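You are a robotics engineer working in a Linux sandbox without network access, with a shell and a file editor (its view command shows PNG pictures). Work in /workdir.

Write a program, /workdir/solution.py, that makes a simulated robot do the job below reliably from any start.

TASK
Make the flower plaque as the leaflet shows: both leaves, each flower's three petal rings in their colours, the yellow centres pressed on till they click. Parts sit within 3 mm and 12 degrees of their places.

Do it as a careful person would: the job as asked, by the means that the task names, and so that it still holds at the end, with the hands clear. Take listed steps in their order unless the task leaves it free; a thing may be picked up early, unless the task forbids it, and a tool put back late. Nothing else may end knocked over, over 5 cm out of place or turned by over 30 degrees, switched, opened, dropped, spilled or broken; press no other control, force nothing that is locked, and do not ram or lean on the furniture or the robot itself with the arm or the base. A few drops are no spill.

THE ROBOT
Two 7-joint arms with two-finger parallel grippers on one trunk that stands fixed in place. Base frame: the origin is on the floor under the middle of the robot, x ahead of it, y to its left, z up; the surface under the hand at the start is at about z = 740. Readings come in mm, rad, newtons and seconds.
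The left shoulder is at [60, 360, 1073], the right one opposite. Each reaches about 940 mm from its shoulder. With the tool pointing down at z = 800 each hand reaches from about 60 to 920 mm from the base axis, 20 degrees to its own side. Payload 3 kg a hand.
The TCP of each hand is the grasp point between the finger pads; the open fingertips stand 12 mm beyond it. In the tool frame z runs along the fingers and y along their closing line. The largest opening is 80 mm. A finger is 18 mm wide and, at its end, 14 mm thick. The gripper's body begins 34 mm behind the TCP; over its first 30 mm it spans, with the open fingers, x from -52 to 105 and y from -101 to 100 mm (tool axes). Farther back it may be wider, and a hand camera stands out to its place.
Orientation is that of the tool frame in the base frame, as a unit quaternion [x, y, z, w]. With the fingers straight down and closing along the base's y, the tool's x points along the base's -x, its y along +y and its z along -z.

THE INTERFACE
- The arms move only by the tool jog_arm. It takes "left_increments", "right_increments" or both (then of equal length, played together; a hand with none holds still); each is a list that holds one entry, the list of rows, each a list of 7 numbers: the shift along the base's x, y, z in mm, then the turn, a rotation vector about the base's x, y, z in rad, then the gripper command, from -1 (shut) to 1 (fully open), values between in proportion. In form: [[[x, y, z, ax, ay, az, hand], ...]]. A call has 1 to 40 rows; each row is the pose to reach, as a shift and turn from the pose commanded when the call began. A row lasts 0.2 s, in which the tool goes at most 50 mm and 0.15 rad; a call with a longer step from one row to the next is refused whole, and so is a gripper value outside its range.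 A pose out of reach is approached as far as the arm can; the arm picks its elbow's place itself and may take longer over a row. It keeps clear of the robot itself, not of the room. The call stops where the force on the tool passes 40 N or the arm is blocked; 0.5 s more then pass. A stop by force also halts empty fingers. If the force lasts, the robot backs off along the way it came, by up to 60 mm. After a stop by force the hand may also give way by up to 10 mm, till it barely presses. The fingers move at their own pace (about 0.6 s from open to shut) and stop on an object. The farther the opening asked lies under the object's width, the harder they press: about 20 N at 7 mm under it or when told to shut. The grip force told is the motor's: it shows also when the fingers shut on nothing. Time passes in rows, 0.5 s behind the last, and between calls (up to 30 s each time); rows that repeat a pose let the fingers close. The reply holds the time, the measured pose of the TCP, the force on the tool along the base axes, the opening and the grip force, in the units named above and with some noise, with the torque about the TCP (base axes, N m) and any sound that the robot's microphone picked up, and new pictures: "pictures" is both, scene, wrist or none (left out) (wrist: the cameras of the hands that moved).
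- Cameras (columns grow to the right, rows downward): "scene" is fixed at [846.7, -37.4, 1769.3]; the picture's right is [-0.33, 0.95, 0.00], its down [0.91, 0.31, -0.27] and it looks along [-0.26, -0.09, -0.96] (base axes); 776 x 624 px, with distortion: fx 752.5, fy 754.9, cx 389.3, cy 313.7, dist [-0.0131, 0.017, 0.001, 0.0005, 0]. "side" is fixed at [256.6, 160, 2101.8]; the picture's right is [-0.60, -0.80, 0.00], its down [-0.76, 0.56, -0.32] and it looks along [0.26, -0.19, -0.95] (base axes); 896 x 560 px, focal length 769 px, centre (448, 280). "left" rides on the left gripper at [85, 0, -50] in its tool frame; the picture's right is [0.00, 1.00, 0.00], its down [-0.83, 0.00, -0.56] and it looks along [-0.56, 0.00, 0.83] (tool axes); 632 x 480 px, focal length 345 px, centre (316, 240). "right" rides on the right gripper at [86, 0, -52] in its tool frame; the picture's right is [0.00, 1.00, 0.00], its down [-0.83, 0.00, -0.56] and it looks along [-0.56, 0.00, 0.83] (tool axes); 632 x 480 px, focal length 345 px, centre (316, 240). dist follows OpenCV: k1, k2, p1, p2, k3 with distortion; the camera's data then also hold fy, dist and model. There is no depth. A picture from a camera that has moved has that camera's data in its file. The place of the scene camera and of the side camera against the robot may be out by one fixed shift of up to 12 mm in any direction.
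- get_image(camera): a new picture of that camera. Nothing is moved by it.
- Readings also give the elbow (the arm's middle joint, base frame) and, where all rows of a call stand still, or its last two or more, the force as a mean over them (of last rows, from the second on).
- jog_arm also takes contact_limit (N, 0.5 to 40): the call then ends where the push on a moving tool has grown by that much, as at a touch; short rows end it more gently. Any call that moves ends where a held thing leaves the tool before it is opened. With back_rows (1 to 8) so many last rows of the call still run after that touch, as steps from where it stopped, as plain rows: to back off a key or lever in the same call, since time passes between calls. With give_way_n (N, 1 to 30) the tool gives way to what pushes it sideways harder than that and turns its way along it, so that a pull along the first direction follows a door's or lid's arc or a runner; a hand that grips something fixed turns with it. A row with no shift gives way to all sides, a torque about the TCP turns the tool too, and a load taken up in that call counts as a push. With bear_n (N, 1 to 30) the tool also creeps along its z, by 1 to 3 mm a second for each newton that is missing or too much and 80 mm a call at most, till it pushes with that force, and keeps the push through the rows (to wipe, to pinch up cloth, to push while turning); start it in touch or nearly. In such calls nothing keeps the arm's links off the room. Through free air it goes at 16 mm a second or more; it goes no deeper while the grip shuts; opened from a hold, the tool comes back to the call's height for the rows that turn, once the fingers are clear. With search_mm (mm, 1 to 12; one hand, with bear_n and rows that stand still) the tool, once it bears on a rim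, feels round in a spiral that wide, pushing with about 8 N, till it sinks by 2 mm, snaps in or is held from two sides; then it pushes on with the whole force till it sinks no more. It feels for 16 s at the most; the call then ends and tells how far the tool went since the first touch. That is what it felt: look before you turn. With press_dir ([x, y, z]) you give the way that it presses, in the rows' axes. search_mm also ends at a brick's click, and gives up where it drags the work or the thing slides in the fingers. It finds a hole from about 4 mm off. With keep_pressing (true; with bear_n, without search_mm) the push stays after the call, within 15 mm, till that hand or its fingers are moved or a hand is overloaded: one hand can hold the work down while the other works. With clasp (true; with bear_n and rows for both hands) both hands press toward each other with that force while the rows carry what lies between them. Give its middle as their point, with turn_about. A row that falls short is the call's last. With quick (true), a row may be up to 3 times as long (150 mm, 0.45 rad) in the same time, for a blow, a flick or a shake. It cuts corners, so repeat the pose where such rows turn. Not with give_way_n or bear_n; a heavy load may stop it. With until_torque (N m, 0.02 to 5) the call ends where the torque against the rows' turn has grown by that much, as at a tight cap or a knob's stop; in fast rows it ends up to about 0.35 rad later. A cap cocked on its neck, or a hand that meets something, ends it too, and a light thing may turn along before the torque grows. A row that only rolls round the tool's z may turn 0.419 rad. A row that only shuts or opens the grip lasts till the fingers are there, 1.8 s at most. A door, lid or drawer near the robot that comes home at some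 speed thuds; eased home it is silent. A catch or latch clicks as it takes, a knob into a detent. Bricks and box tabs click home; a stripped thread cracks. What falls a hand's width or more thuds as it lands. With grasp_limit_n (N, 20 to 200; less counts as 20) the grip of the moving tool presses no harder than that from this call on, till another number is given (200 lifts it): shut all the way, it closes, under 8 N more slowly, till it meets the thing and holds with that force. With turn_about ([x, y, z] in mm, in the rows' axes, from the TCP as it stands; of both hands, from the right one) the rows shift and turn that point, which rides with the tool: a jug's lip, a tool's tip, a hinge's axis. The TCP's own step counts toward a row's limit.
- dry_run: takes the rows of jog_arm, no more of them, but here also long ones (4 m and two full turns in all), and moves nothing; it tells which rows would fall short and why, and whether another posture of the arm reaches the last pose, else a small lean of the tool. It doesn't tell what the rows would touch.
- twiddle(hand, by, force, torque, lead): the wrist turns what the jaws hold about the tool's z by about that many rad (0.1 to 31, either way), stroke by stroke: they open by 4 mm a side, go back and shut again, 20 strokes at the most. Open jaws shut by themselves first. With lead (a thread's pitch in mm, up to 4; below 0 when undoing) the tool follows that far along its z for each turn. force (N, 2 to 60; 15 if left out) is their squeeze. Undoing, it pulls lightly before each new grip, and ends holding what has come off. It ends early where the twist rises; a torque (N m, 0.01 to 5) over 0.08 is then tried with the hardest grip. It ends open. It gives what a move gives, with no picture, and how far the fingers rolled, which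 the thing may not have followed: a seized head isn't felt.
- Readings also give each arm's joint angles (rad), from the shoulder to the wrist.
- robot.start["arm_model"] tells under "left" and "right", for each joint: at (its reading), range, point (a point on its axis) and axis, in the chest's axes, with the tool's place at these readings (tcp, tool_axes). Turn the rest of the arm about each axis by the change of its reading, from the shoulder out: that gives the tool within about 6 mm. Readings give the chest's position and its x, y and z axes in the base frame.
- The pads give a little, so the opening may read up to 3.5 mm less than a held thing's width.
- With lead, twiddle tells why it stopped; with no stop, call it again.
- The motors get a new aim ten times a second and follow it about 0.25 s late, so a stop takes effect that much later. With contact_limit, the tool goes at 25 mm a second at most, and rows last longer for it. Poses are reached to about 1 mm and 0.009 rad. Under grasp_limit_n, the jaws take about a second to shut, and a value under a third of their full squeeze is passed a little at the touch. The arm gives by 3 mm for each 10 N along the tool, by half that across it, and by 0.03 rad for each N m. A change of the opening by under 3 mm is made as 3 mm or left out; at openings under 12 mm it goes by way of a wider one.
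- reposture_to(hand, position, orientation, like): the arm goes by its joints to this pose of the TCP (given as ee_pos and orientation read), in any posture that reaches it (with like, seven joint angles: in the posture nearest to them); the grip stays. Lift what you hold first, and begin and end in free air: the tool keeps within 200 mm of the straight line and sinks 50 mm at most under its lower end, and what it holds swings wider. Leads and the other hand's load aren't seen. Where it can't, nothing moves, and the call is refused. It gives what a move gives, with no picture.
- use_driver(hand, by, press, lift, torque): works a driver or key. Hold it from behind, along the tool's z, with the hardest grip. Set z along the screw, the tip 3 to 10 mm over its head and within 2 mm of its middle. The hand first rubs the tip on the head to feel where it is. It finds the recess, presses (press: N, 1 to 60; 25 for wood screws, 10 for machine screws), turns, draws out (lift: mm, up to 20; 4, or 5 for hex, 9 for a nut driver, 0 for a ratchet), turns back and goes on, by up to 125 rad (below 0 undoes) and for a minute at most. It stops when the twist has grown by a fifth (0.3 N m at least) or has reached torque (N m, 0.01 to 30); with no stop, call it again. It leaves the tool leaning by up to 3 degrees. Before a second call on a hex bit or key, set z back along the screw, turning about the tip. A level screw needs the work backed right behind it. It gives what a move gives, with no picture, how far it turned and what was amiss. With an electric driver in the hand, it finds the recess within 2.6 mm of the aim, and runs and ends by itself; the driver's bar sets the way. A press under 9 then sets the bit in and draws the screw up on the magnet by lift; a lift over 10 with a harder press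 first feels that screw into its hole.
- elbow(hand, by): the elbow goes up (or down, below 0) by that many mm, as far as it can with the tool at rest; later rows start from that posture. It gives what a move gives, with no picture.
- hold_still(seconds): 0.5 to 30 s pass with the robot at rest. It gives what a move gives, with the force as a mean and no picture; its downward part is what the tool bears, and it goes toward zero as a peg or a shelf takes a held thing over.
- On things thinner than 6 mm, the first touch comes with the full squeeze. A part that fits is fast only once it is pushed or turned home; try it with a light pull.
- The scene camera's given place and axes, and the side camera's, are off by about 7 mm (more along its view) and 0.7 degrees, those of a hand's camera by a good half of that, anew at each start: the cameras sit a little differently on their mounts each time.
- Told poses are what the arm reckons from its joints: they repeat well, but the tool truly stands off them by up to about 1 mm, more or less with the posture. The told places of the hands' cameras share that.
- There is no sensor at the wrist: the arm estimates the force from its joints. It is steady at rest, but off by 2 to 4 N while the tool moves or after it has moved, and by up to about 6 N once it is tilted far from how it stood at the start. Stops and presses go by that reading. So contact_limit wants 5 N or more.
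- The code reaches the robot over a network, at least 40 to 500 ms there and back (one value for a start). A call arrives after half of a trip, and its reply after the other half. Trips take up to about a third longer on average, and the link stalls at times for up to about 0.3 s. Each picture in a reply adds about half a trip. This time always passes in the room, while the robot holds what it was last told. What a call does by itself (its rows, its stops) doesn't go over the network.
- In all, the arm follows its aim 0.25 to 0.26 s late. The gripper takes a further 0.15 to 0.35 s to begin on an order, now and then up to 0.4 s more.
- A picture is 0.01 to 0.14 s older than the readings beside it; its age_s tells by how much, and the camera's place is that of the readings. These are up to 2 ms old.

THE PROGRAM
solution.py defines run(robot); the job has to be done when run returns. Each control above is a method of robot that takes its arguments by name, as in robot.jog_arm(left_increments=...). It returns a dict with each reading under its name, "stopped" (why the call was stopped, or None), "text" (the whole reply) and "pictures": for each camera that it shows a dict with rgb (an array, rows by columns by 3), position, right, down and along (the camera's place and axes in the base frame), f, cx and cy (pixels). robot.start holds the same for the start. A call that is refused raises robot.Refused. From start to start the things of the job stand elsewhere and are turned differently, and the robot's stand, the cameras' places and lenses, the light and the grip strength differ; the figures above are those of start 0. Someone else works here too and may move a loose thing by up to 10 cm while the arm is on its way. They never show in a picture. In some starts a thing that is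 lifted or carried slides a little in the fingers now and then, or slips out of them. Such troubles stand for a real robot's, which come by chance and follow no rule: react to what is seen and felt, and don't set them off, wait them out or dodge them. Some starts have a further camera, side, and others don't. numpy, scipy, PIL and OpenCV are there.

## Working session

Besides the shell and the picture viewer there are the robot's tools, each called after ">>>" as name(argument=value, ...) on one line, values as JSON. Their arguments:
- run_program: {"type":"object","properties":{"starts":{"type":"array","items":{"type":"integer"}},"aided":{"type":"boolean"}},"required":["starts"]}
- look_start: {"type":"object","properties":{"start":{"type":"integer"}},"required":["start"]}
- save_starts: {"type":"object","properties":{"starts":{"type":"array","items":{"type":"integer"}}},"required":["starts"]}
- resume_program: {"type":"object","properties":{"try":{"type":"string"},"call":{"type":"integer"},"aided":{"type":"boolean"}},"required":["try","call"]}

Start 0 reads:
t: 0.0
left_ee_pos: [562.9, 275.0, 1084.5]
left_orientation: [-0.001, 1.0, 0.0, 0.0]
left_ft_force: [0.0, 0.0, 0.0]
left_ft_torque: [0.0, 0.0, 0.0]
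left_opening: 80.0
left_gripper_force: 0.0
left_joint angles: [0.101, -0.12, 0.065, 2.175, 0.009, 1.089, 0.162]
left_elbow: [103.0, 350.1, 1397.0]
right_ee_pos: [562.3, -316.6, 1019.4]
right_orientation: [0.0, 1.0, 0.0, 0.0]
right_ft_force: [0.0, 0.0, 0.0]
right_ft_torque: [0.0, 0.0, 0.0]
right_opening: 80.0
right_gripper_force: 0.1
right_joint angles: [0.051, -0.068, 0.035, 2.292, 0.003, 0.918, 0.084]
right_elbow: [120.9, -354.0, 1393.8]
chest position: [0.0, -0.1, 1072.9]
chest axes: [[1.0, 0.0004, 0.0], [-0.0004, 1.0, 0.0], [0.0, 0.0, 1.0]]
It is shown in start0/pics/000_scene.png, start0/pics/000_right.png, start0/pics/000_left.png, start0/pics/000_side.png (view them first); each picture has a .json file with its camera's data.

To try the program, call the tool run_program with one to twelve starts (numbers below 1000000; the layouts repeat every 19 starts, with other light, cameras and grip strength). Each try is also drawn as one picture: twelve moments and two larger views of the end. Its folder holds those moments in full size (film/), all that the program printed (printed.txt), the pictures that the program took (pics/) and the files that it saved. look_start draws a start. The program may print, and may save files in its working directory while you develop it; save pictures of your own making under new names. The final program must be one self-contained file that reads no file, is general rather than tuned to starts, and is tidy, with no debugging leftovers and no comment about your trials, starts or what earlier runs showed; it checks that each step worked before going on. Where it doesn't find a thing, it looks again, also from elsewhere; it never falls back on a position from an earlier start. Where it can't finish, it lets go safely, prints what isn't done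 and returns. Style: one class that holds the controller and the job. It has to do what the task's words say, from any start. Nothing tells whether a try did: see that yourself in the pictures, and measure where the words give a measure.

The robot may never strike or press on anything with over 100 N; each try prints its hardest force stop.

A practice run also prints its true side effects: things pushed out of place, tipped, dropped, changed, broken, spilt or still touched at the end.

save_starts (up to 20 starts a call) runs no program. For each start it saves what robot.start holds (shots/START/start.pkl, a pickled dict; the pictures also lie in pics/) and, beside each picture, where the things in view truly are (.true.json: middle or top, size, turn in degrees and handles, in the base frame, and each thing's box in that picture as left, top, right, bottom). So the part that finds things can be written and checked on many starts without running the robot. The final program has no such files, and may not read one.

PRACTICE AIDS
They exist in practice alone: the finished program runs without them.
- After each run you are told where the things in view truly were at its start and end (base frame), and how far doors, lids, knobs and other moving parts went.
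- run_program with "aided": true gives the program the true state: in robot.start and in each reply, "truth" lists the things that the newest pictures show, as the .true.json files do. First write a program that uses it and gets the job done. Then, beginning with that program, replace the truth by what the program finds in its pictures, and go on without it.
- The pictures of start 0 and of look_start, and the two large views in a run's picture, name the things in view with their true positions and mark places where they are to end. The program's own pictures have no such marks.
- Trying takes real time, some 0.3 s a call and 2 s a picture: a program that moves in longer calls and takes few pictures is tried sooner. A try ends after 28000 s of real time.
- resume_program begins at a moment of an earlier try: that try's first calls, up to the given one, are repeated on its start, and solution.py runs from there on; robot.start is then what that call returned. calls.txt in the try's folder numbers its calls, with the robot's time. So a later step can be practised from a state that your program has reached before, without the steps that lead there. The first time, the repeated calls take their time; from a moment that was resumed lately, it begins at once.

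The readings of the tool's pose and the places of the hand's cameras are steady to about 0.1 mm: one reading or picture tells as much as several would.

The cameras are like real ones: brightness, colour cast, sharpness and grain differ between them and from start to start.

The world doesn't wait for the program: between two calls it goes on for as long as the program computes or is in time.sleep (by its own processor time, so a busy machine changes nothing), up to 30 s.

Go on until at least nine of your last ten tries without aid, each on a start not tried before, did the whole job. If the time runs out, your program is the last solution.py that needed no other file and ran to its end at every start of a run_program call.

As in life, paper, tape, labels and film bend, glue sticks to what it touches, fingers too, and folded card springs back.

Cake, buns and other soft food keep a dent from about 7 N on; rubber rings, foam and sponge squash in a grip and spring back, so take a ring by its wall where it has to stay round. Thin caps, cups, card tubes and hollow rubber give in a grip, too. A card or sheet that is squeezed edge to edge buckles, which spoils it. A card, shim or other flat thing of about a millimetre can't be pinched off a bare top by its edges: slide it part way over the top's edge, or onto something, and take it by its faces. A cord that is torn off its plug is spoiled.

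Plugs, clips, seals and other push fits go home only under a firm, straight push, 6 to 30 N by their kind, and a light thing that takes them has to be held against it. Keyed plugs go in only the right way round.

```bash
cd /workdir; ls -laR . | head -50; for f in start0/pics/*.json; do echo $f; cat $f; echo; done; nproc; free -g; python3 -c "import cv2, scipy, numpy; print(cv2.__version__, scipy.__version__, numpy.__version__)"
```

```text
.:
total 16
drwxr-xr-x  4 agent agent 4096 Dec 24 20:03 .
drwxr-xr-x 22 root  root  4096 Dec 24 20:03 ..
drwxr-xr-x  2 agent agent 4096 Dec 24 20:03 pics
drwxr-xr-x  3 agent agent 4096 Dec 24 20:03 start0

./pics:
total 8
drwxr-xr-x 2 agent agent 4096 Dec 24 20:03 .
drwxr-xr-x 4 agent agent 4096 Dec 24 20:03 ..

./start0:
total 12
drwxr-xr-x 3 agent agent 4096 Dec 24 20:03 .
drwxr-xr-x 4 agent agent 4096 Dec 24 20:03 ..
drwxr-xr-x 2 agent agent 4096 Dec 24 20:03 pics

./start0/pics:
total 2464
drwxr-xr-x 2 agent agent   4096 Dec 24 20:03 .
drwxr-xr-x 3 agent agent   4096 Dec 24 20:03 ..
-rw-r--r-- 1 agent agent    191 Jan  1  1970 000_left.json
-rw-r--r-- 1 agent agent 462105 Jan  1  1970 000_left.png
-rw-r--r-- 1 agent agent    192 Jan  1  1970 000_right.json
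-rw-r--r-- 1 agent agent 412883 Jan  1  1970 000_right.png
-rw-r--r-- 1 agent agent    272 Jan  1  1970 000_scene.json
-rw-r--r-- 1 agent agent 750739 Jan  1  1970 000_scene.png
-rw-r--r-- 1 agent agent    197 Jan  1  1970 000_side.json
-rw-r--r-- 1 agent agent 865076 Jan  1  1970 000_side.png
start0/pics/000_left.json
{"position": [477.5, 275.0, 1135.0], "right": [0.0005, 1.0, 0.0002], "down": [0.8274, -0.0005, 0.5616], "along": [0.5616, -0.0, -0.8274], "f": 345.3, "cx": 316.0, "cy": 240.0, "age_s": 0.047}
start0/pics/000_right.json
{"position": [475.7, -316.5, 1070.3], "right": [0.0008, 1.0, 0.0004], "down": [0.8273, -0.0009, 0.5618], "along": [0.5618, -0.0, -0.8273], "f": 345.3, "cx": 316.0, "cy": 240.0, "age_s": 0.022}
start0/pics/000_scene.json
{"position": [846.7, -37.4, 1769.3], "right": [-0.3262, 0.9453, 0.0], "down": [0.9093, 0.3138, -0.2734], "along": [-0.2584, -0.0892, -0.9619], "f": 752.5, "cx": 389.3, "cy": 313.7, "fy": 754.9, "dist": [-0.0131, 0.017, 0.001, 0.0005, 0], "model": "radial", "age_s": 0.039}
start0/pics/000_side.json
{"position": [256.6, 160.0, 2101.8], "right": [-0.5952, -0.8036, 0.0], "down": [-0.7609, 0.5635, -0.3216], "along": [0.2585, -0.1914, -0.9469], "f": 769.3, "cx": 448.0, "cy": 280.0, "age_s": 0.032}
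2
               total        used        free      shared  buff/cache   available
Mem:               3           0           3           0           0           3
Swap:              0           0           0
4.12.0 1.16.1 2.3.5
```

View /workdir/start0/pics/000_scene.png

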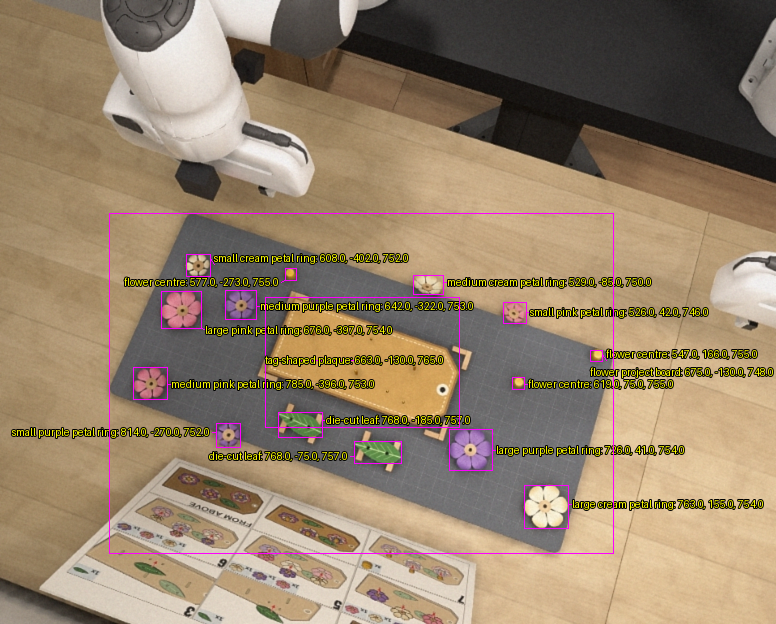

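View /workdir/start0/pics/000_right.png

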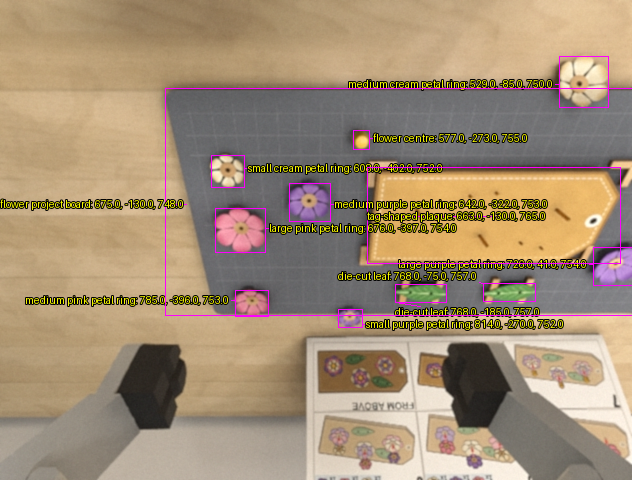

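View /workdir/start0/pics/000_left.png

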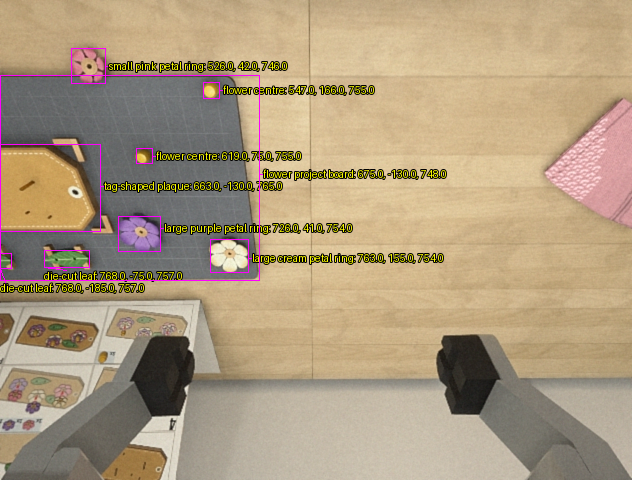

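View /workdir/start0/pics/000_side.png

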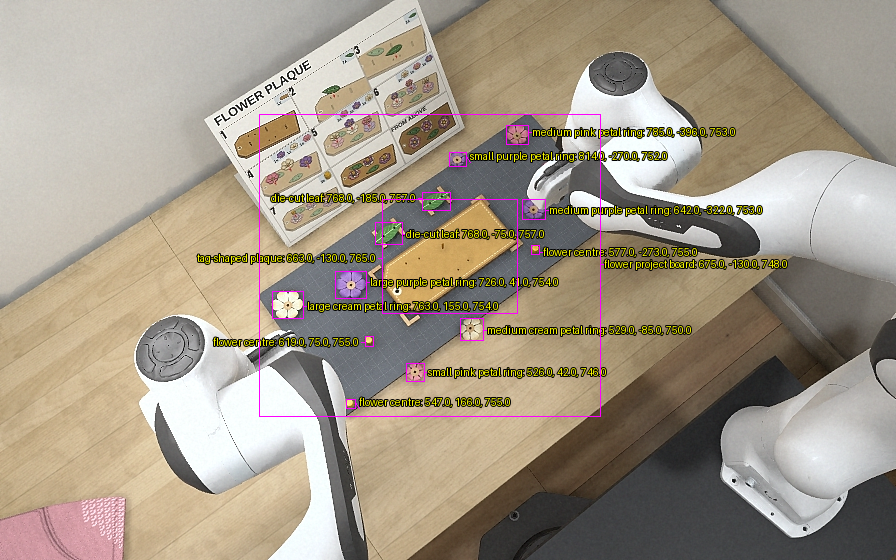

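>>> save_starts(starts=[0,1,2,3,4,5,6,7,8,9,10,11,12,13,14,15,16,17,18])

```text
shots/0: start.pkl, pics/000_scene.true.json, pics/000_right.true.json, pics/000_left.true.json, pics/000_side.true.json
shots/1: start.pkl, pics/000_scene.true.json, pics/000_right.true.json, pics/000_left.true.json, pics/000_side.true.json
shots/2: start.pkl, pics/000_scene.true.json, pics/000_right.true.json, pics/000_left.true.json, pics/000_side.true.json
shots/3: start.pkl, pics/000_scene.true.json, pics/000_right.true.json, pics/000_left.true.json, pics/000_side.true.json
shots/4: start.pkl, pics/000_scene.true.json, pics/000_right.true.json, pics/000_left.true.json, pics/000_side.true.json
shots/5: start.pkl, pics/000_scene.true.json, pics/000_right.true.json, pics/000_left.true.json, pics/000_side.true.json
shots/6: start.pkl, pics/000_scene.true.json, pics/000_right.true.json, pics/000_left.true.json, pics/000_side.true.json
shots/7: start.pkl, pics/000_scene.true.json, pics/000_right.true.json, pics/000_left.true.json, pics/000_side.true.json
shots/8: start.pkl, pics/000_scene.true.json, pics/000_right.true.json, pics/000_left.true.json, pics/000_side.true.json
shots/9: start.pkl, pics/000_scene.true.json, pics/000_right.true.json, pics/000_left.true.json, pics/000_side.true.json
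shots/10: start.pkl, pics/000_scene.true.json, pics/000_right.true.json, pics/000_left.true.json, pics/000_side.true.json
shots/11: start.pkl, pics/000_scene.true.json, pics/000_right.true.json, pics/000_left.true.json, pics/000_side.true.json
shots/12: start.pkl, pics/000_scene.true.json, pics/000_right.true.json, pics/000_left.true.json, pics/000_side.true.json
shots/13: start.pkl, pics/000_scene.true.json, pics/000_right.true.json, pics/000_left.true.json, pics/000_side.true.json
shots/14: start.pkl, pics/000_scene.true.json, pics/000_right.true.json, pics/000_left.true.json, pics/000_side.true.json
shots/15: start.pkl, pics/000_scene.true.json, pics/000_right.true.json, pics/000_left.true.json, pics/000_side.true.json
shots/16: start.pkl, pics/000_scene.true.json, pics/000_right.true.json, pics/000_left.true.json, pics/000_side.true.json
shots/17: start.pkl, pics/000_scene.true.json, pics/000_right.true.json, pics/000_left.true.json, pics/000_side.true.json
shots/18: start.pkl, pics/000_scene.true.json, pics/000_right.true.json, pics/000_left.true.json, pics/000_side.true.json
```

```bash
cd /workdir; ls shots/0 shots/0/pics; cat shots/0/pics/000_scene.true.json; python3 -c "
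import pickle
d=pickle.load(open('shots/0/start.pkl','rb'))
for k,v in d.items():
    if k=='pictures':
        for c,p in v.items(): print(c,{a:(b if a!='rgb' else b.shape) for a,b in p.items()})
    else: print(k,v)
"
```

```text
shots/0:
pics
start.pkl

shots/0/pics:
000_left.json
000_left.png
000_left.true.json
000_right.json
000_right.png
000_right.true.json
000_scene.json
000_scene.png
000_scene.true.json
000_side.json
000_side.png
000_side.true.json
{"time_s": 0.0, "things": [{"name": "die-cut leaf", "centre": [768.0, -75.0, 757.0], "size": [64.0, 28.0, 2.0], "yaw": -87.0, "tilt": 0, "foot_top_z": [756.0, 758.0], "box": [354, 441, 401, 463]}, {"name": "die-cut leaf", "centre": [768.0, -185.0, 757.0], "size": [64.0, 28.0, 2.0], "yaw": -94.0, "tilt": 0, "foot_top_z": [756.0, 758.0], "box": [278, 412, 322, 437]}, {"name": "large pink petal ring", "centre": [676.0, -397.0, 754.0], "size": [56.0, 52.0, 11.0], "yaw": -3.0, "tilt": 0, "foot_top_z": [748.0, 759.0], "box": [161, 291, 201, 328]}, {"name": "large cream petal ring", "centre": [763.0, 155.0, 754.0], "size": [56.0, 52.0, 11.0], "yaw": -6.0, "tilt": 0, "foot_top_z": [748.0, 759.0], "box": [524, 485, 568, 528]}, {"name": "large purple petal ring", "centre": [726.0, 41.0, 754.0], "size": [56.0, 52.0, 11.0], "yaw": 172.0, "tilt": 0, "foot_top_z": [748.0, 759.0], "box": [449, 429, 492, 470]}, {"name": "medium cream petal ring", "centre": [529.0, -85.0, 750.0], "size": [44.0, 41.0, 10.0], "yaw": 110.0, "tilt": 37, "foot_top_z": [729.0, 771.0], "box": [413, 275, 443, 294]}, {"name": "medium purple petal ring", "centre": [642.0, -322.0, 753.0], "size": [44.0, 41.0, 10.0], "yaw": 55.0, "tilt": 0, "foot_top_z": [748.0, 758.0], "box": [225, 290, 256, 319]}, {"name": "medium pink petal ring", "centre": [785.0, -396.0, 753.0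], "size": [44.0, 41.0, 10.0], "yaw": -58.0, "tilt": 0, "foot_top_z": [748.0, 758.0], "box": [133, 367, 167, 399]}, {"name": "small purple petal ring", "centre": [814.0, -270.0, 752.0], "size": [33.0, 31.0, 8.0], "yaw": 113.0, "tilt": 0, "foot_top_z": [748.0, 756.0], "box": [216, 423, 240, 447]}, {"name": "small pink petal ring", "centre": [526.0, 42.0, 746.0], "size": [33.0, 31.0, 8.0], "yaw": 160.0, "tilt": 16, "foot_top_z": [737.0, 755.0], "box": [503, 302, 526, 323]}, {"name": "small cream petal ring", "centre": [608.0, -402.0, 752.0], "size": [33.0, 31.0, 8.0], "yaw": -4.0, "tilt": 0, "foot_top_z": [748.0, 756.0], "box": [186, 254, 210, 276]}, {"name": "flower centre", "centre": [577.0, -273.0, 755.0], "size": [14.0, 14.0, 15.0], "yaw": -2.0, "tilt": 0, "foot_top_z": [748.0, 763.0], "box": [285, 268, 296, 280]}, {"name": "flower centre", "centre": [547.0, 166.0, 755.0], "size": [14.0, 14.0, 15.0], "yaw": -32.0, "tilt": 0, "foot_top_z": [748.0, 763.0], "box": [590, 350, 602, 361]}, {"name": "flower centre", "centre": [619.0, 75.0, 755.0], "size": [14.0, 14.0, 15.0], "yaw": -161.0, "tilt": 0, "foot_top_z": [748.0, 763.0], "box": [512, 377, 524, 389]}, {"name": "tag-shaped plaque", "centre": [663.0, -130.0, 765.0], "size": [250.0, 112.0, 34.0], "yaw": -90.0, "tilt": 0, "foot_top_z": [748.0, 782.0], "box": [265, 297, 459, 427]}, {"name": "flower project board", "centre": [675.0, -130.0, 748.0], "size": [640.0, 280.0, 16.0], "yaw": -90.0, "tilt": 0, "foot_top_z": [740.0, 756.0], "box": [109, 213, 613, 553]}]}stopped None
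text t: 0.0
left_ee_pos: [562.9, 275.0, 1084.5]
left_orientation: [-0.001, 1.0, 0.0, 0.0]
left_ft_force: [0.0, 0.0, 0.0]
left_ft_torque: [0.0, 0.0, 0.0]
left_opening: 80.0
left_gripper_force: 0.0
left_joint angles: [0.101, -0.12, 0.065, 2.175, 0.009, 1.089, 0.162]
left_elbow: [103.0, 350.1, 1397.0]
right_ee_pos: [562.3, -316.6, 1019.4]
right_orientation: [0.0, 1.0, 0.0, 0.0]
right_ft_force: [0.0, 0.0, 0.0]
right_ft_torque: [0.0, 0.0, 0.0]
right_opening: 80.0
right_gripper_force: 0.1
right_joint angles: [0.051, -0.068, 0.035, 2.292, 0.003, 0.918, 0.084]
right_elbow: [120.9, -354.0, 1393.8]
chest position: [0.0, -0.1, 1072.9]
chest axes: [[1.0, 0.0004, 0.0], [-0.0004, 1.0, 0.0], [0.0, 0.0, 1.0]]
t 0.0
left_ee_pos [562.9, 275.0, 1084.5]
left_orientation [-0.001, 1.0, 0.0, 0.0]
left_ft_force [0.0, 0.0, 0.0]
left_ft_torque [0.0, 0.0, 0.0]
left_opening 80.0
left_gripper_force 0.0
left_joint angles [0.101, -0.12, 0.065, 2.175, 0.009, 1.089, 0.162]
left_elbow [103.0, 350.1, 1397.0]
right_ee_pos [562.3, -316.6, 1019.4]
right_orientation [0.0, 1.0, 0.0, 0.0]
right_ft_force [0.0, 0.0, 0.0]
right_ft_torque [0.0, 0.0, 0.0]
right_opening 80.0
right_gripper_force 0.1
right_joint angles [0.051, -0.068, 0.035, 2.292, 0.003, 0.918, 0.084]
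right_elbow [120.9, -354.0, 1393.8]
chest position [0.0, -0.1, 1072.9]
chest axes [[1.0, 0.0004, 0.0], [-0.0004, 1.0, 0.0], [0.0, 0.0, 1.0]]
scene {'position': array([ 846.7,  -37.4, 1769.3]), 'right': array([-0.3262,  0.9453,  0.    ]), 'down': array([ 0.9093,  0.3138, -0.2734]), 'along': array([-0.2584, -0.0892, -0.9619]), 'f': 752.5, 'cx': 389.3, 'cy': 313.7, 'fy': 754.9, 'dist': array([-0.0131,  0.017 ,  0.001 ,  0.0005,  0.    ]), 'model': 'radial', 'age_s': 0.039, 'rgb': (624, 776, 3)}
right {'position': array([ 475.7, -316.5, 1070.3]), 'right': array([8.e-04, 1.e+00, 4.e-04]), 'down': array([ 0.8273, -0.0009,  0.5618]), 'along': array([ 0.5618, -0.    , -0.8273]), 'f': 345.3, 'cx': 316.0, 'cy': 240.0, 'age_s': 0.022, 'rgb': (480, 632, 3)}
left {'position': array([ 477.5,  275. , 1135. ]), 'right': array([5.e-04, 1.e+00, 2.e-04]), 'down': array([ 8.274e-01, -5.000e-04,  5.616e-01]), 'along': array([ 0.5616, -0.    , -0.8274]), 'f': 345.3, 'cx': 316.0, 'cy': 240.0, 'age_s': 0.047, 'rgb': (480, 632, 3)}
side {'position': array([ 256.6,  160. , 2101.8]), 'right': array([-0.5952, -0.8036,  0.    ]), 'down': array([-0.7609,  0.5635, -0.3216]), 'along': array([ 0.2585, -0.1914, -0.9469]), 'f': 769.3, 'cx': 448.0, 'cy': 280.0, 'age_s': 0.032, 'rgb': (560, 896, 3)}
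arm_model {'left': {'at': [0.10088, -0.12078, 0.06475, 2.17416, 0.00873, 1.08856, 0.16162], 'range': [[-2.86234, 2.86234], [-1.72788, 1.72788], [-2.86234, 2.86234], [0.10472, 3.03687], [-2.86234, 2.86234], [-0.57596, 3.12414], [-3.64774, 2.07694]], 'point': [[60.0, 360.0, 0.0], [60.0, 360.0, 0.0], [22.1, 363.8, 313.7], [102.9, 350.3, 323.6], [476.3, 289.0, 218.4], [476.3, 289.0, 218.4], [563.1, 274.9, 111.4]], 'axis': [[0.0, 0.0, -1.0], [0.1006, 0.9949, 0.0], [0.1199, -0.0121, -0.9927], [0.1643, 0.9864, 0.0078], [-0.8743, 0.1419, 0.4643], [0.1603, 0.9871, 0.0], [0.0005, -0.0001, 1.0]], 'slides': [False, False, False, False, False, False, False], 'tcp': [563.0, 274.9, 11.4], 'tool_axes': [[-1.0, -0.0006, 0.0005], [-0.0006, 1.0, 0.0001], [-0.0005, 0.0001, -1.0]]}, 'right': {'at': [0.05079, -0.06807, 0.03473, 2.29109, 0.00297, 0.91874, 0.08325], 'range': [[-2.86234, 2.86234], [-1.72788, 1.72788], [-2.86234, 2.86234], [0.10472, 3.03687], [-2.86234, 2.86234], [-0.57596, 3.12414], [-3.64774, 2.07694]], 'point': [[60.0, -360.0, 0.0], [60.0, -360.0, 0.0], [38.5, -361.1, 315.3], [120.6, -354.1, 320.9], [474.5, -324.2, 153.3], [474.5, -324.2, 153.3], [562.2, -316.8, 46.3]], 'axis': [[0.0, 0.0, 1.0], [-0.0508, 0.9987, 0.0], [-0.0679, -0.0035, 0.9977], [-0.0853, 0.9964, -0.0024], [0.7919, 0.0663, -0.6071], [-0.0834, 0.9965, 0.0001], [-0.0003, 0.0, -1.0]], 'slides': [False, False, False, False, False, False, False], 'tcp': [562.2, -316.8, -53.7], 'tool_axes': [[-1.0, -0.0003, 0.0003], [-0.0003, 1.0, 0.0], [-0.0003, 0.0, -1.0]]}}
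```

```bash
cd /workdir; mkdir -p dev; cat > dev/mont.py <<'E'
import sys,cv2,numpy as np
def mont(files,cols,out,scale=1.0):
    ims=[cv2.imread(f) for f in files]
    h=max(i.shape[0] for i in ims); w=max(i.shape[1] for i in ims)
    rows=(len(ims)+cols-1)//cols
    M=np.zeros((rows*h,cols*w,3),np.uint8)
    for k,i in enumerate(ims):
        M[k//cols*h:k//cols*h+i.shape[0],k%cols*w:k%cols*w+i.shape[1]]=i
    if scale!=1: M=cv2.resize(M,None,fx=scale,fy=scale,interpolation=cv2.INTER_AREA if scale<1 else cv2.INTER_CUBIC)
    cv2.imwrite(out,M)
if __name__=='__main__':
    mont(sys.argv[4:],int(sys.argv[2]),sys.argv[1],float(sys.argv[3]))
E
python3 dev/mont.py dev/m1.png 3 0.8 shots/{1,2,3,4,5,6}/pics/000_scene.png
python3 dev/mont.py dev/m2.png 3 0.8 shots/{7,8,9,10,11,12}/pics/000_scene.png
python3 dev/mont.py dev/m3.png 3 0.8 shots/{13,14,15,16,17,18}/pics/000_scene.png
python3 - <<'E'
import json,pickle
for s in range(19):
    d=pickle.load(open(f'/workdir/shots/{s}/start.pkl','rb'))
    T={}
    for c in d['pictures']:
        for t in json.load(open(f'/workdir/shots/{s}/pics/000_{c}.true.json'))['things']:
            T[(t['name'],tuple(t['centre']))]=t
    print(s,len(T),d['left_ee_pos'],d['right_ee_pos'],d['chest position'],d['pictures']['scene']['position'])
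    print('   ',[(t['name'][:8],t['centre'],t['yaw']) for t in T.values() if 'petal' not in t['name'] and 'centre' not in t['name']])
    print('   tilted',[(t['name'][:12],t['centre'],t['tilt']) for t in T.values() if t['tilt']])
E
```

```text
0 16 [562.9, 275.0, 1084.5] [562.3, -316.6, 1019.4] [0.0, -0.1, 1072.9] [ 846.7  -37.4 1769.3]
    [('die-cut ', [768.0, -75.0, 757.0], -87.0), ('die-cut ', [768.0, -185.0, 757.0], -94.0), ('tag-shap', [663.0, -130.0, 765.0], -90.0), ('flower p', [675.0, -130.0, 748.0], -90.0)]
   tilted [('medium cream', [529.0, -85.0, 750.0], 37), ('small pink p', [526.0, 42.0, 746.0], 16)]
1 16 [665.3, 209.0, 1029.0] [592.6, -242.6, 1001.5] [-0.2, -0.1, 1073.0] [ 808.8  -98.6 1710. ]
    [('die-cut ', [718.0, -125.0, 757.0], -87.0), ('die-cut ', [718.0, -235.0, 757.0], -94.0), ('tag-shap', [613.0, -180.0, 765.0], -90.0), ('flower p', [625.0, -180.0, 748.0], -90.0)]
   tilted [('large cream ', [632.0, 148.0, 750.0], 31)]
2 16 [519.0, -11.1, 1091.1] [388.1, -401.6, 985.3] [-0.0, 0.0, 1072.8] [ 370.8 -334.2 1761.5]
    [('die-cut ', [718.0, -175.0, 757.0], -87.0), ('die-cut ', [718.0, -285.0, 757.0], -94.0), ('tag-shap', [613.0, -230.0, 765.0], -90.0), ('flower p', [625.0, -230.0, 748.0], -90.0)]
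   tilted [('medium cream', [479.0, -196.0, 749.0], 37), ('flower centr', [514.0, -594.0, 747.0], 90)]
3 16 [681.4, 108.6, 1057.3] [584.0, -311.6, 987.4] [-0.1, 0.1, 1073.0] [ 358.   554.4 1383.3]
    [('die-cut ', [768.0, -75.0, 757.0], -87.0), ('die-cut ', [768.0, -185.0, 757.0], -94.0), ('tag-shap', [663.0, -130.0, 765.0], -90.0), ('flower p', [675.0, -130.0, 748.0], -90.0)]
   tilted [('large pink p', [527.0, -249.0, 750.0], 30)]
4 16 [502.1, 109.0, 1084.2] [539.6, -343.4, 1042.9] [0.1, -0.1, 1073.1] [ 595.8 -217.7 1790. ]
    [('die-cut ', [818.0, -75.0, 757.0], -87.0), ('die-cut ', [818.0, -185.0, 757.0], -94.0), ('tag-shap', [713.0, -130.0, 765.0], -90.0), ('flower p', [725.0, -130.0, 748.0], -90.0)]
   tilted [('medium purpl', [574.0, -348.0, 747.0], 11), ('medium pink ', [684.0, -463.0, 746.0], 10)]
5 16 [659.1, 177.1, 1087.4] [599.4, -299.8, 1017.4] [0.0, 0.1, 1073.0] [ 387.  -149.1 1777.4]
    [('die-cut ', [718.0, -125.0, 757.0], -87.0), ('die-cut ', [718.0, -235.0, 757.0], -94.0), ('tag-shap', [613.0, -180.0, 765.0], -90.0), ('flower p', [625.0, -180.0, 748.0], -90.0)]
   tilted [('large pink p', [678.0, -507.0, 750.0], 32), ('large cream ', [516.0, 145.0, 752.0], 34), ('medium purpl', [480.0, -174.0, 751.0], 41), ('medium pink ', [473.0, -508.0, 746.0], 6), ('flower centr', [464.0, -136.0, 747.0], 90)]
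6 16 [571.0, 151.1, 993.9] [544.3, -392.4, 1088.1] [0.0, 0.0, 1072.9] [ 287.8  -74.6 1729.1]
    [('die-cut ', [768.0, -75.0, 757.0], -87.0), ('die-cut ', [768.0, -185.0, 757.0], -94.0), ('tag-shap', [663.0, -130.0, 765.0], -90.0), ('flower p', [675.0, -130.0, 748.0], -90.0)]
   tilted [('large pink p', [529.0, -296.0, 751.0], 32), ('flower centr', [530.0, -479.0, 747.0], 90)]
7 16 [479.5, 75.4, 998.3] [414.6, -345.1, 1037.9] [0.0, 0.1, 1073.0] [ 343.4 -218.2 1700.1]
    [('die-cut ', [768.0, -75.0, 757.0], -87.0), ('die-cut ', [768.0, -185.0, 757.0], -94.0), ('tag-shap', [663.0, -130.0, 765.0], -90.0), ('flower p', [675.0, -130.0, 748.0], -90.0)]
   tilted [('small cream ', [522.0, -137.0, 745.0], 6)]
8 16 [681.3, 38.4, 1059.4] [512.0, -366.3, 986.2] [-0.1, 0.1, 1073.0] [ 336.1 -127.8 1746.2]
    [('die-cut ', [768.0, -125.0, 757.0], -87.0), ('die-cut ', [768.0, -235.0, 757.0], -94.0), ('tag-shap', [663.0, -180.0, 765.0], -90.0), ('flower p', [675.0, -180.0, 748.0], -90.0)]
   tilted [('medium cream', [521.0, 43.0, 746.0], 9), ('medium pink ', [548.0, -506.0, 750.0], 36)]
9 16 [653.1, 161.6, 1036.3] [472.3, -280.9, 1077.0] [-0.1, -0.2, 1072.9] [ 578.8   -5.9 1750.7]
    [('die-cut ', [768.0, -125.0, 757.0], -87.0), ('die-cut ', [768.0, -235.0, 757.0], -94.0), ('tag-shap', [663.0, -180.0, 765.0], -90.0), ('flower p', [675.0, -180.0, 748.0], -90.0)]
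   tilted [('medium purpl', [526.0, -207.0, 749.0], 32), ('small purple', [820.0, -179.0, 749.0], 41)]
10 16 [560.6, 219.9, 1016.1] [581.0, -213.4, 1013.1] [-0.0, -0.0, 1073.1] [ 491.2  141.2 1682.2]
    [('die-cut ', [768.0, -75.0, 757.0], -87.0), ('die-cut ', [768.0, -185.0, 757.0], -94.0), ('tag-shap', [663.0, -130.0, 765.0], -90.0), ('flower p', [675.0, -130.0, 748.0], -90.0)]
   tilted []
11 16 [532.0, 44.7, 985.0] [531.7, -438.9, 1068.7] [-0.0, -0.0, 1073.1] [ 948.4 -787.9 1421.3]
    [('die-cut ', [768.0, -125.0, 757.0], -87.0), ('die-cut ', [768.0, -235.0, 757.0], -94.0), ('tag-shap', [663.0, -180.0, 765.0], -90.0), ('flower p', [675.0, -180.0, 748.0], -90.0)]
   tilted [('medium purpl', [823.0, -464.0, 749.0], 33)]
12 16 [616.7, 123.7, 1044.4] [530.0, -338.8, 1090.3] [-0.2, 0.1, 1073.0] [ 705.6 -131.3 1764.2]
    [('die-cut ', [818.0, -175.0, 757.0], -87.0), ('die-cut ', [818.0, -285.0, 757.0], -94.0), ('tag-shap', [713.0, -230.0, 765.0], -90.0), ('flower p', [725.0, -230.0, 748.0], -90.0)]
   tilted [('medium purpl', [575.0, -184.0, 747.0], 15), ('medium pink ', [749.0, -556.0, 750.0], 35)]
13 16 [581.7, 219.7, 1072.1] [446.2, -297.0, 1036.8] [-0.1, -0.1, 1073.1] [ 494.9 -138.1 1736.6]
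    [('die-cut ', [768.0, -75.0, 757.0], -87.0), ('die-cut ', [768.0, -185.0, 757.0], -94.0), ('tag-shap', [663.0, -130.0, 765.0], -90.0), ('flower p', [675.0, -130.0, 748.0], -90.0)]
   tilted [('large pink p', [529.0, -299.0, 751.0], 33), ('small cream ', [603.0, -461.0, 746.0], 11)]
14 16 [510.8, 164.3, 990.2] [516.4, -265.7, 1040.0] [-0.0, 0.0, 1073.1] [ 777.6   25.7 1712. ]
    [('die-cut ', [718.0, -75.0, 757.0], -87.0), ('die-cut ', [718.0, -185.0, 757.0], -94.0), ('tag-shap', [613.0, -130.0, 765.0], -90.0), ('flower p', [625.0, -130.0, 748.0], -90.0)]
   tilted [('medium cream', [769.0, 142.0, 751.0], 41), ('medium pink ', [484.0, -460.0, 747.0], 15), ('small cream ', [678.0, -462.0, 745.0], 7)]
15 16 [552.8, 144.4, 1059.6] [576.4, -320.7, 1042.5] [0.1, -0.2, 1072.9] [ 796.   706.8 1696.7]
    [('die-cut ', [718.0, -75.0, 757.0], -87.0), ('die-cut ', [718.0, -185.0, 757.0], -94.0), ('tag-shap', [613.0, -130.0, 765.0], -90.0), ('flower p', [625.0, -130.0, 748.0], -90.0)]
   tilted [('small purple', [770.0, -18.0, 749.0], 43)]
16 16 [431.8, 554.4, 1054.1] [469.3, -385.2, 1050.4] [0.2, -0.1, 1073.0] [ 717.2   42.2 1983.8]
    [('die-cut ', [818.0, -175.0, 757.0], -87.0), ('die-cut ', [818.0, -285.0, 757.0], -94.0), ('tag-shap', [713.0, -230.0, 765.0], -90.0), ('flower p', [725.0, -230.0, 748.0], -90.0)]
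   tilted [('large pink p', [674.0, -558.0, 750.0], 30), ('medium cream', [869.0, 37.0, 751.0], 40), ('medium purpl', [784.0, -556.0, 750.0], 39)]
17 16 [647.3, 155.9, 1018.6] [565.3, -286.4, 1088.1] [-0.0, -0.1, 1073.0] [ 829.8  -28.9 1735.2]
    [('die-cut ', [718.0, -75.0, 757.0], -87.0), ('die-cut ', [718.0, -185.0, 757.0], -94.0), ('tag-shap', [613.0, -130.0, 765.0], -90.0), ('flower p', [625.0, -130.0, 748.0], -90.0)]
   tilted [('large cream ', [582.0, 199.0, 748.0], 19), ('small pink p', [674.0, 198.0, 748.0], 34), ('small cream ', [771.0, -372.0, 749.0], 41)]
18 16 [676.7, 118.0, 1073.7] [488.3, -318.6, 1078.8] [-0.1, 0.0, 1073.0] [ 323.3 -851.5 1387.8]
    [('die-cut ', [818.0, -125.0, 757.0], -87.0), ('die-cut ', [818.0, -235.0, 757.0], -94.0), ('tag-shap', [713.0, -180.0, 765.0], -90.0), ('flower p', [725.0, -180.0, 748.0], -90.0)]
   tilted [('large pink p', [582.0, -273.0, 753.0], 35), ('medium pink ', [775.0, -510.0, 747.0], 14), ('small pink p', [579.0, -75.0, 748.0], 40)]
```

View /workdir/dev/m1.png

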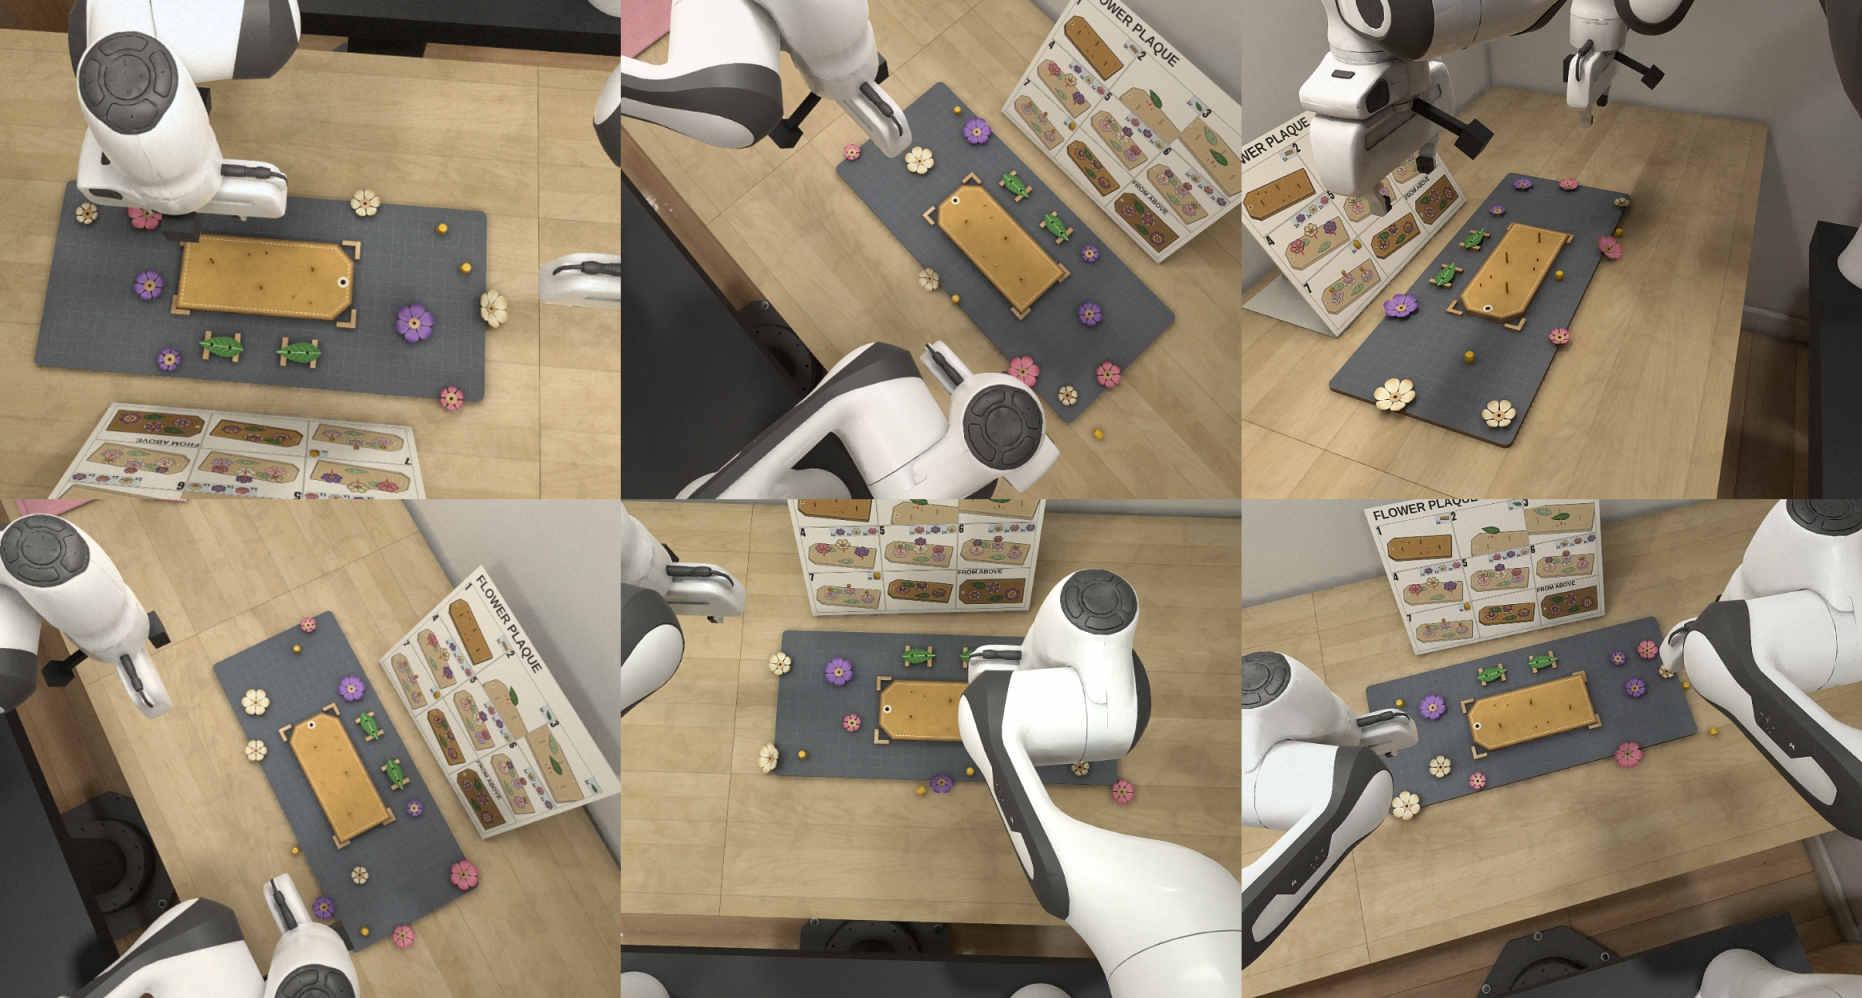

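View /workdir/dev/m2.png

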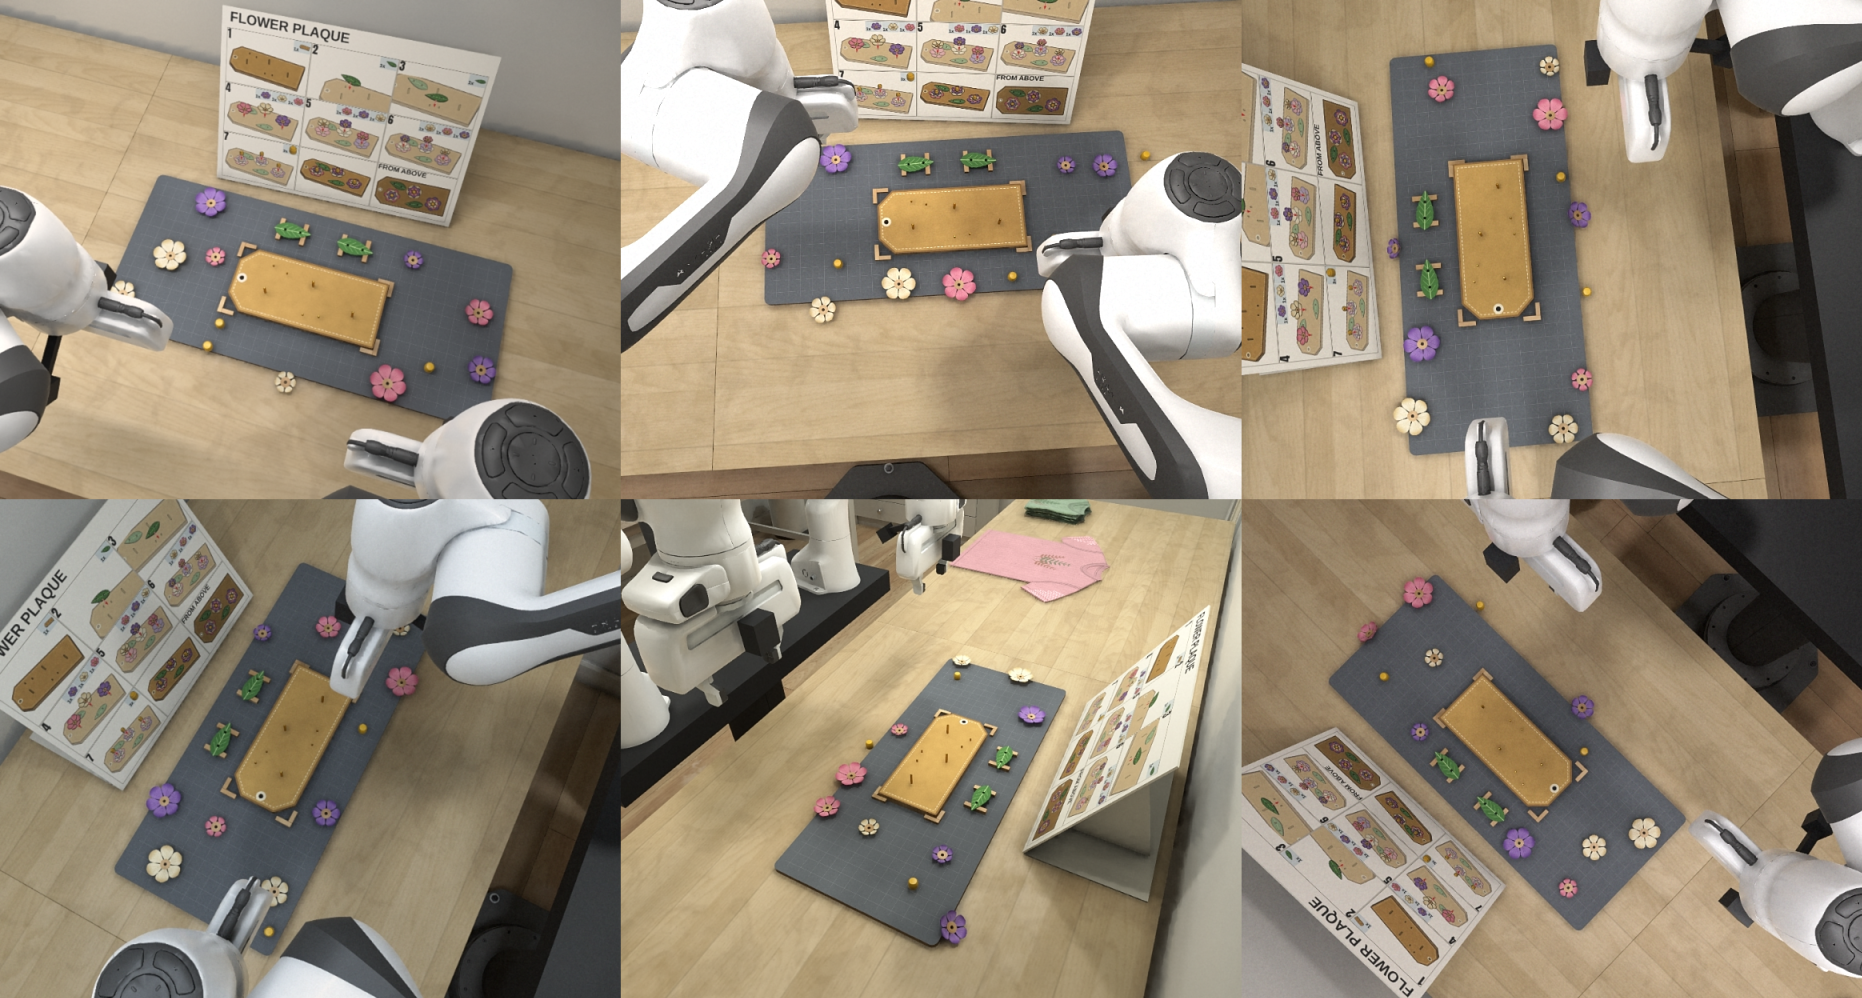

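```bash
cd /workdir; cat > solution.py <<'E'
import numpy as np, pickle, cv2
from scipy.spatial.transform import Rotation as Rot
DOWN=np.array([[-1,0,0],[0,1,0],[0,0,-1.]])
class J:
    def __init__(s,robot):
        s.r=robot; s.last=robot.start
        s.p={h:np.array(robot.start[h+'_ee_pos'],float) for h in('left','right')}
        s.R={h:Rot.from_quat(robot.start[h+'_orientation']).as_matrix() for h in('left','right')}
        s.g={'left':1,'right':1}; s.n=0
    def move(s,h,p,R=None,g=None,hold=2,**kw):
        R=s.R[h] if R is None else R
        if g is not None: s.g[h]=g
        d=np.array(p,float)-s.p[h]; w=Rot.from_matrix(R@s.R[h].T).as_rotvec()
        n=int(max(1,np.ceil(np.linalg.norm(d)/40),np.ceil(np.linalg.norm(w)/0.13)))
        rows=[[*(d*min(k/n,1)),*(w*min(k/n,1)),s.g[h]] for k in range(1,n+1+hold)]
        s.last=s.r.jog_arm(**{h+'_increments':[rows]},**kw)
        s.p[h]=np.array(p,float); s.R[h]=R
        print(h,p,s.last[h+'_ee_pos'],s.last['stopped'])
        return s.last
    def shot(s,h,name):
        r=s.r.get_image(camera=h)
        pickle.dump(r,open(name+'.pkl','wb'))
        return r
def run(robot):
    j=J(robot)
    T={t['name']:t for t in robot.start['truth']} if isinstance(robot.start['truth'],list) else print(robot.start['truth'])
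    P=np.array(T['tag-shaped plaque']['centre'])
    def Ry(a): return Rot.from_euler('y',a,degrees=True).as_matrix()
    def Rz(a): return Rot.from_euler('z',a,degrees=True).as_matrix()
    j.move('left',[450,450,1050])
    # leaflet
    for k,(p,a) in enumerate([([P[0]+100,P[1],950],-20),([P[0]+150,P[1]+50,900],-20),([P[0]+150,P[1]-80,880],-10),([P[0]+160,P[1]-90,820],0),([P[0]+160,P[1],820],0),([P[0]+160,P[1]+90,820],0)]):
        j.move('right',p,Ry(a)@DOWN); r=j.shot('right',f'lf{k}')
        if k==0: print(r['text'], r.keys())
    j.move('right',[P[0],P[1],900],DOWN)
    for k,p in enumerate([[P[0],P[1],850],[P[0],P[1],810],[P[0],P[1]-60,810],[P[0],P[1]+60,810],[768,-75,785],[768,-185,785],[726,41,785],[619,75,785],[529,-85,785],[577,-273,785],[642,-322,785],[608,-402,785]]):
        j.move('right',[p[0],p[1],830],DOWN)
        j.move('right',p,DOWN); j.shot('right',f'pl{k}')
        j.move('right',[p[0],p[1],830],DOWN)
E
```

```text
(no output)
```

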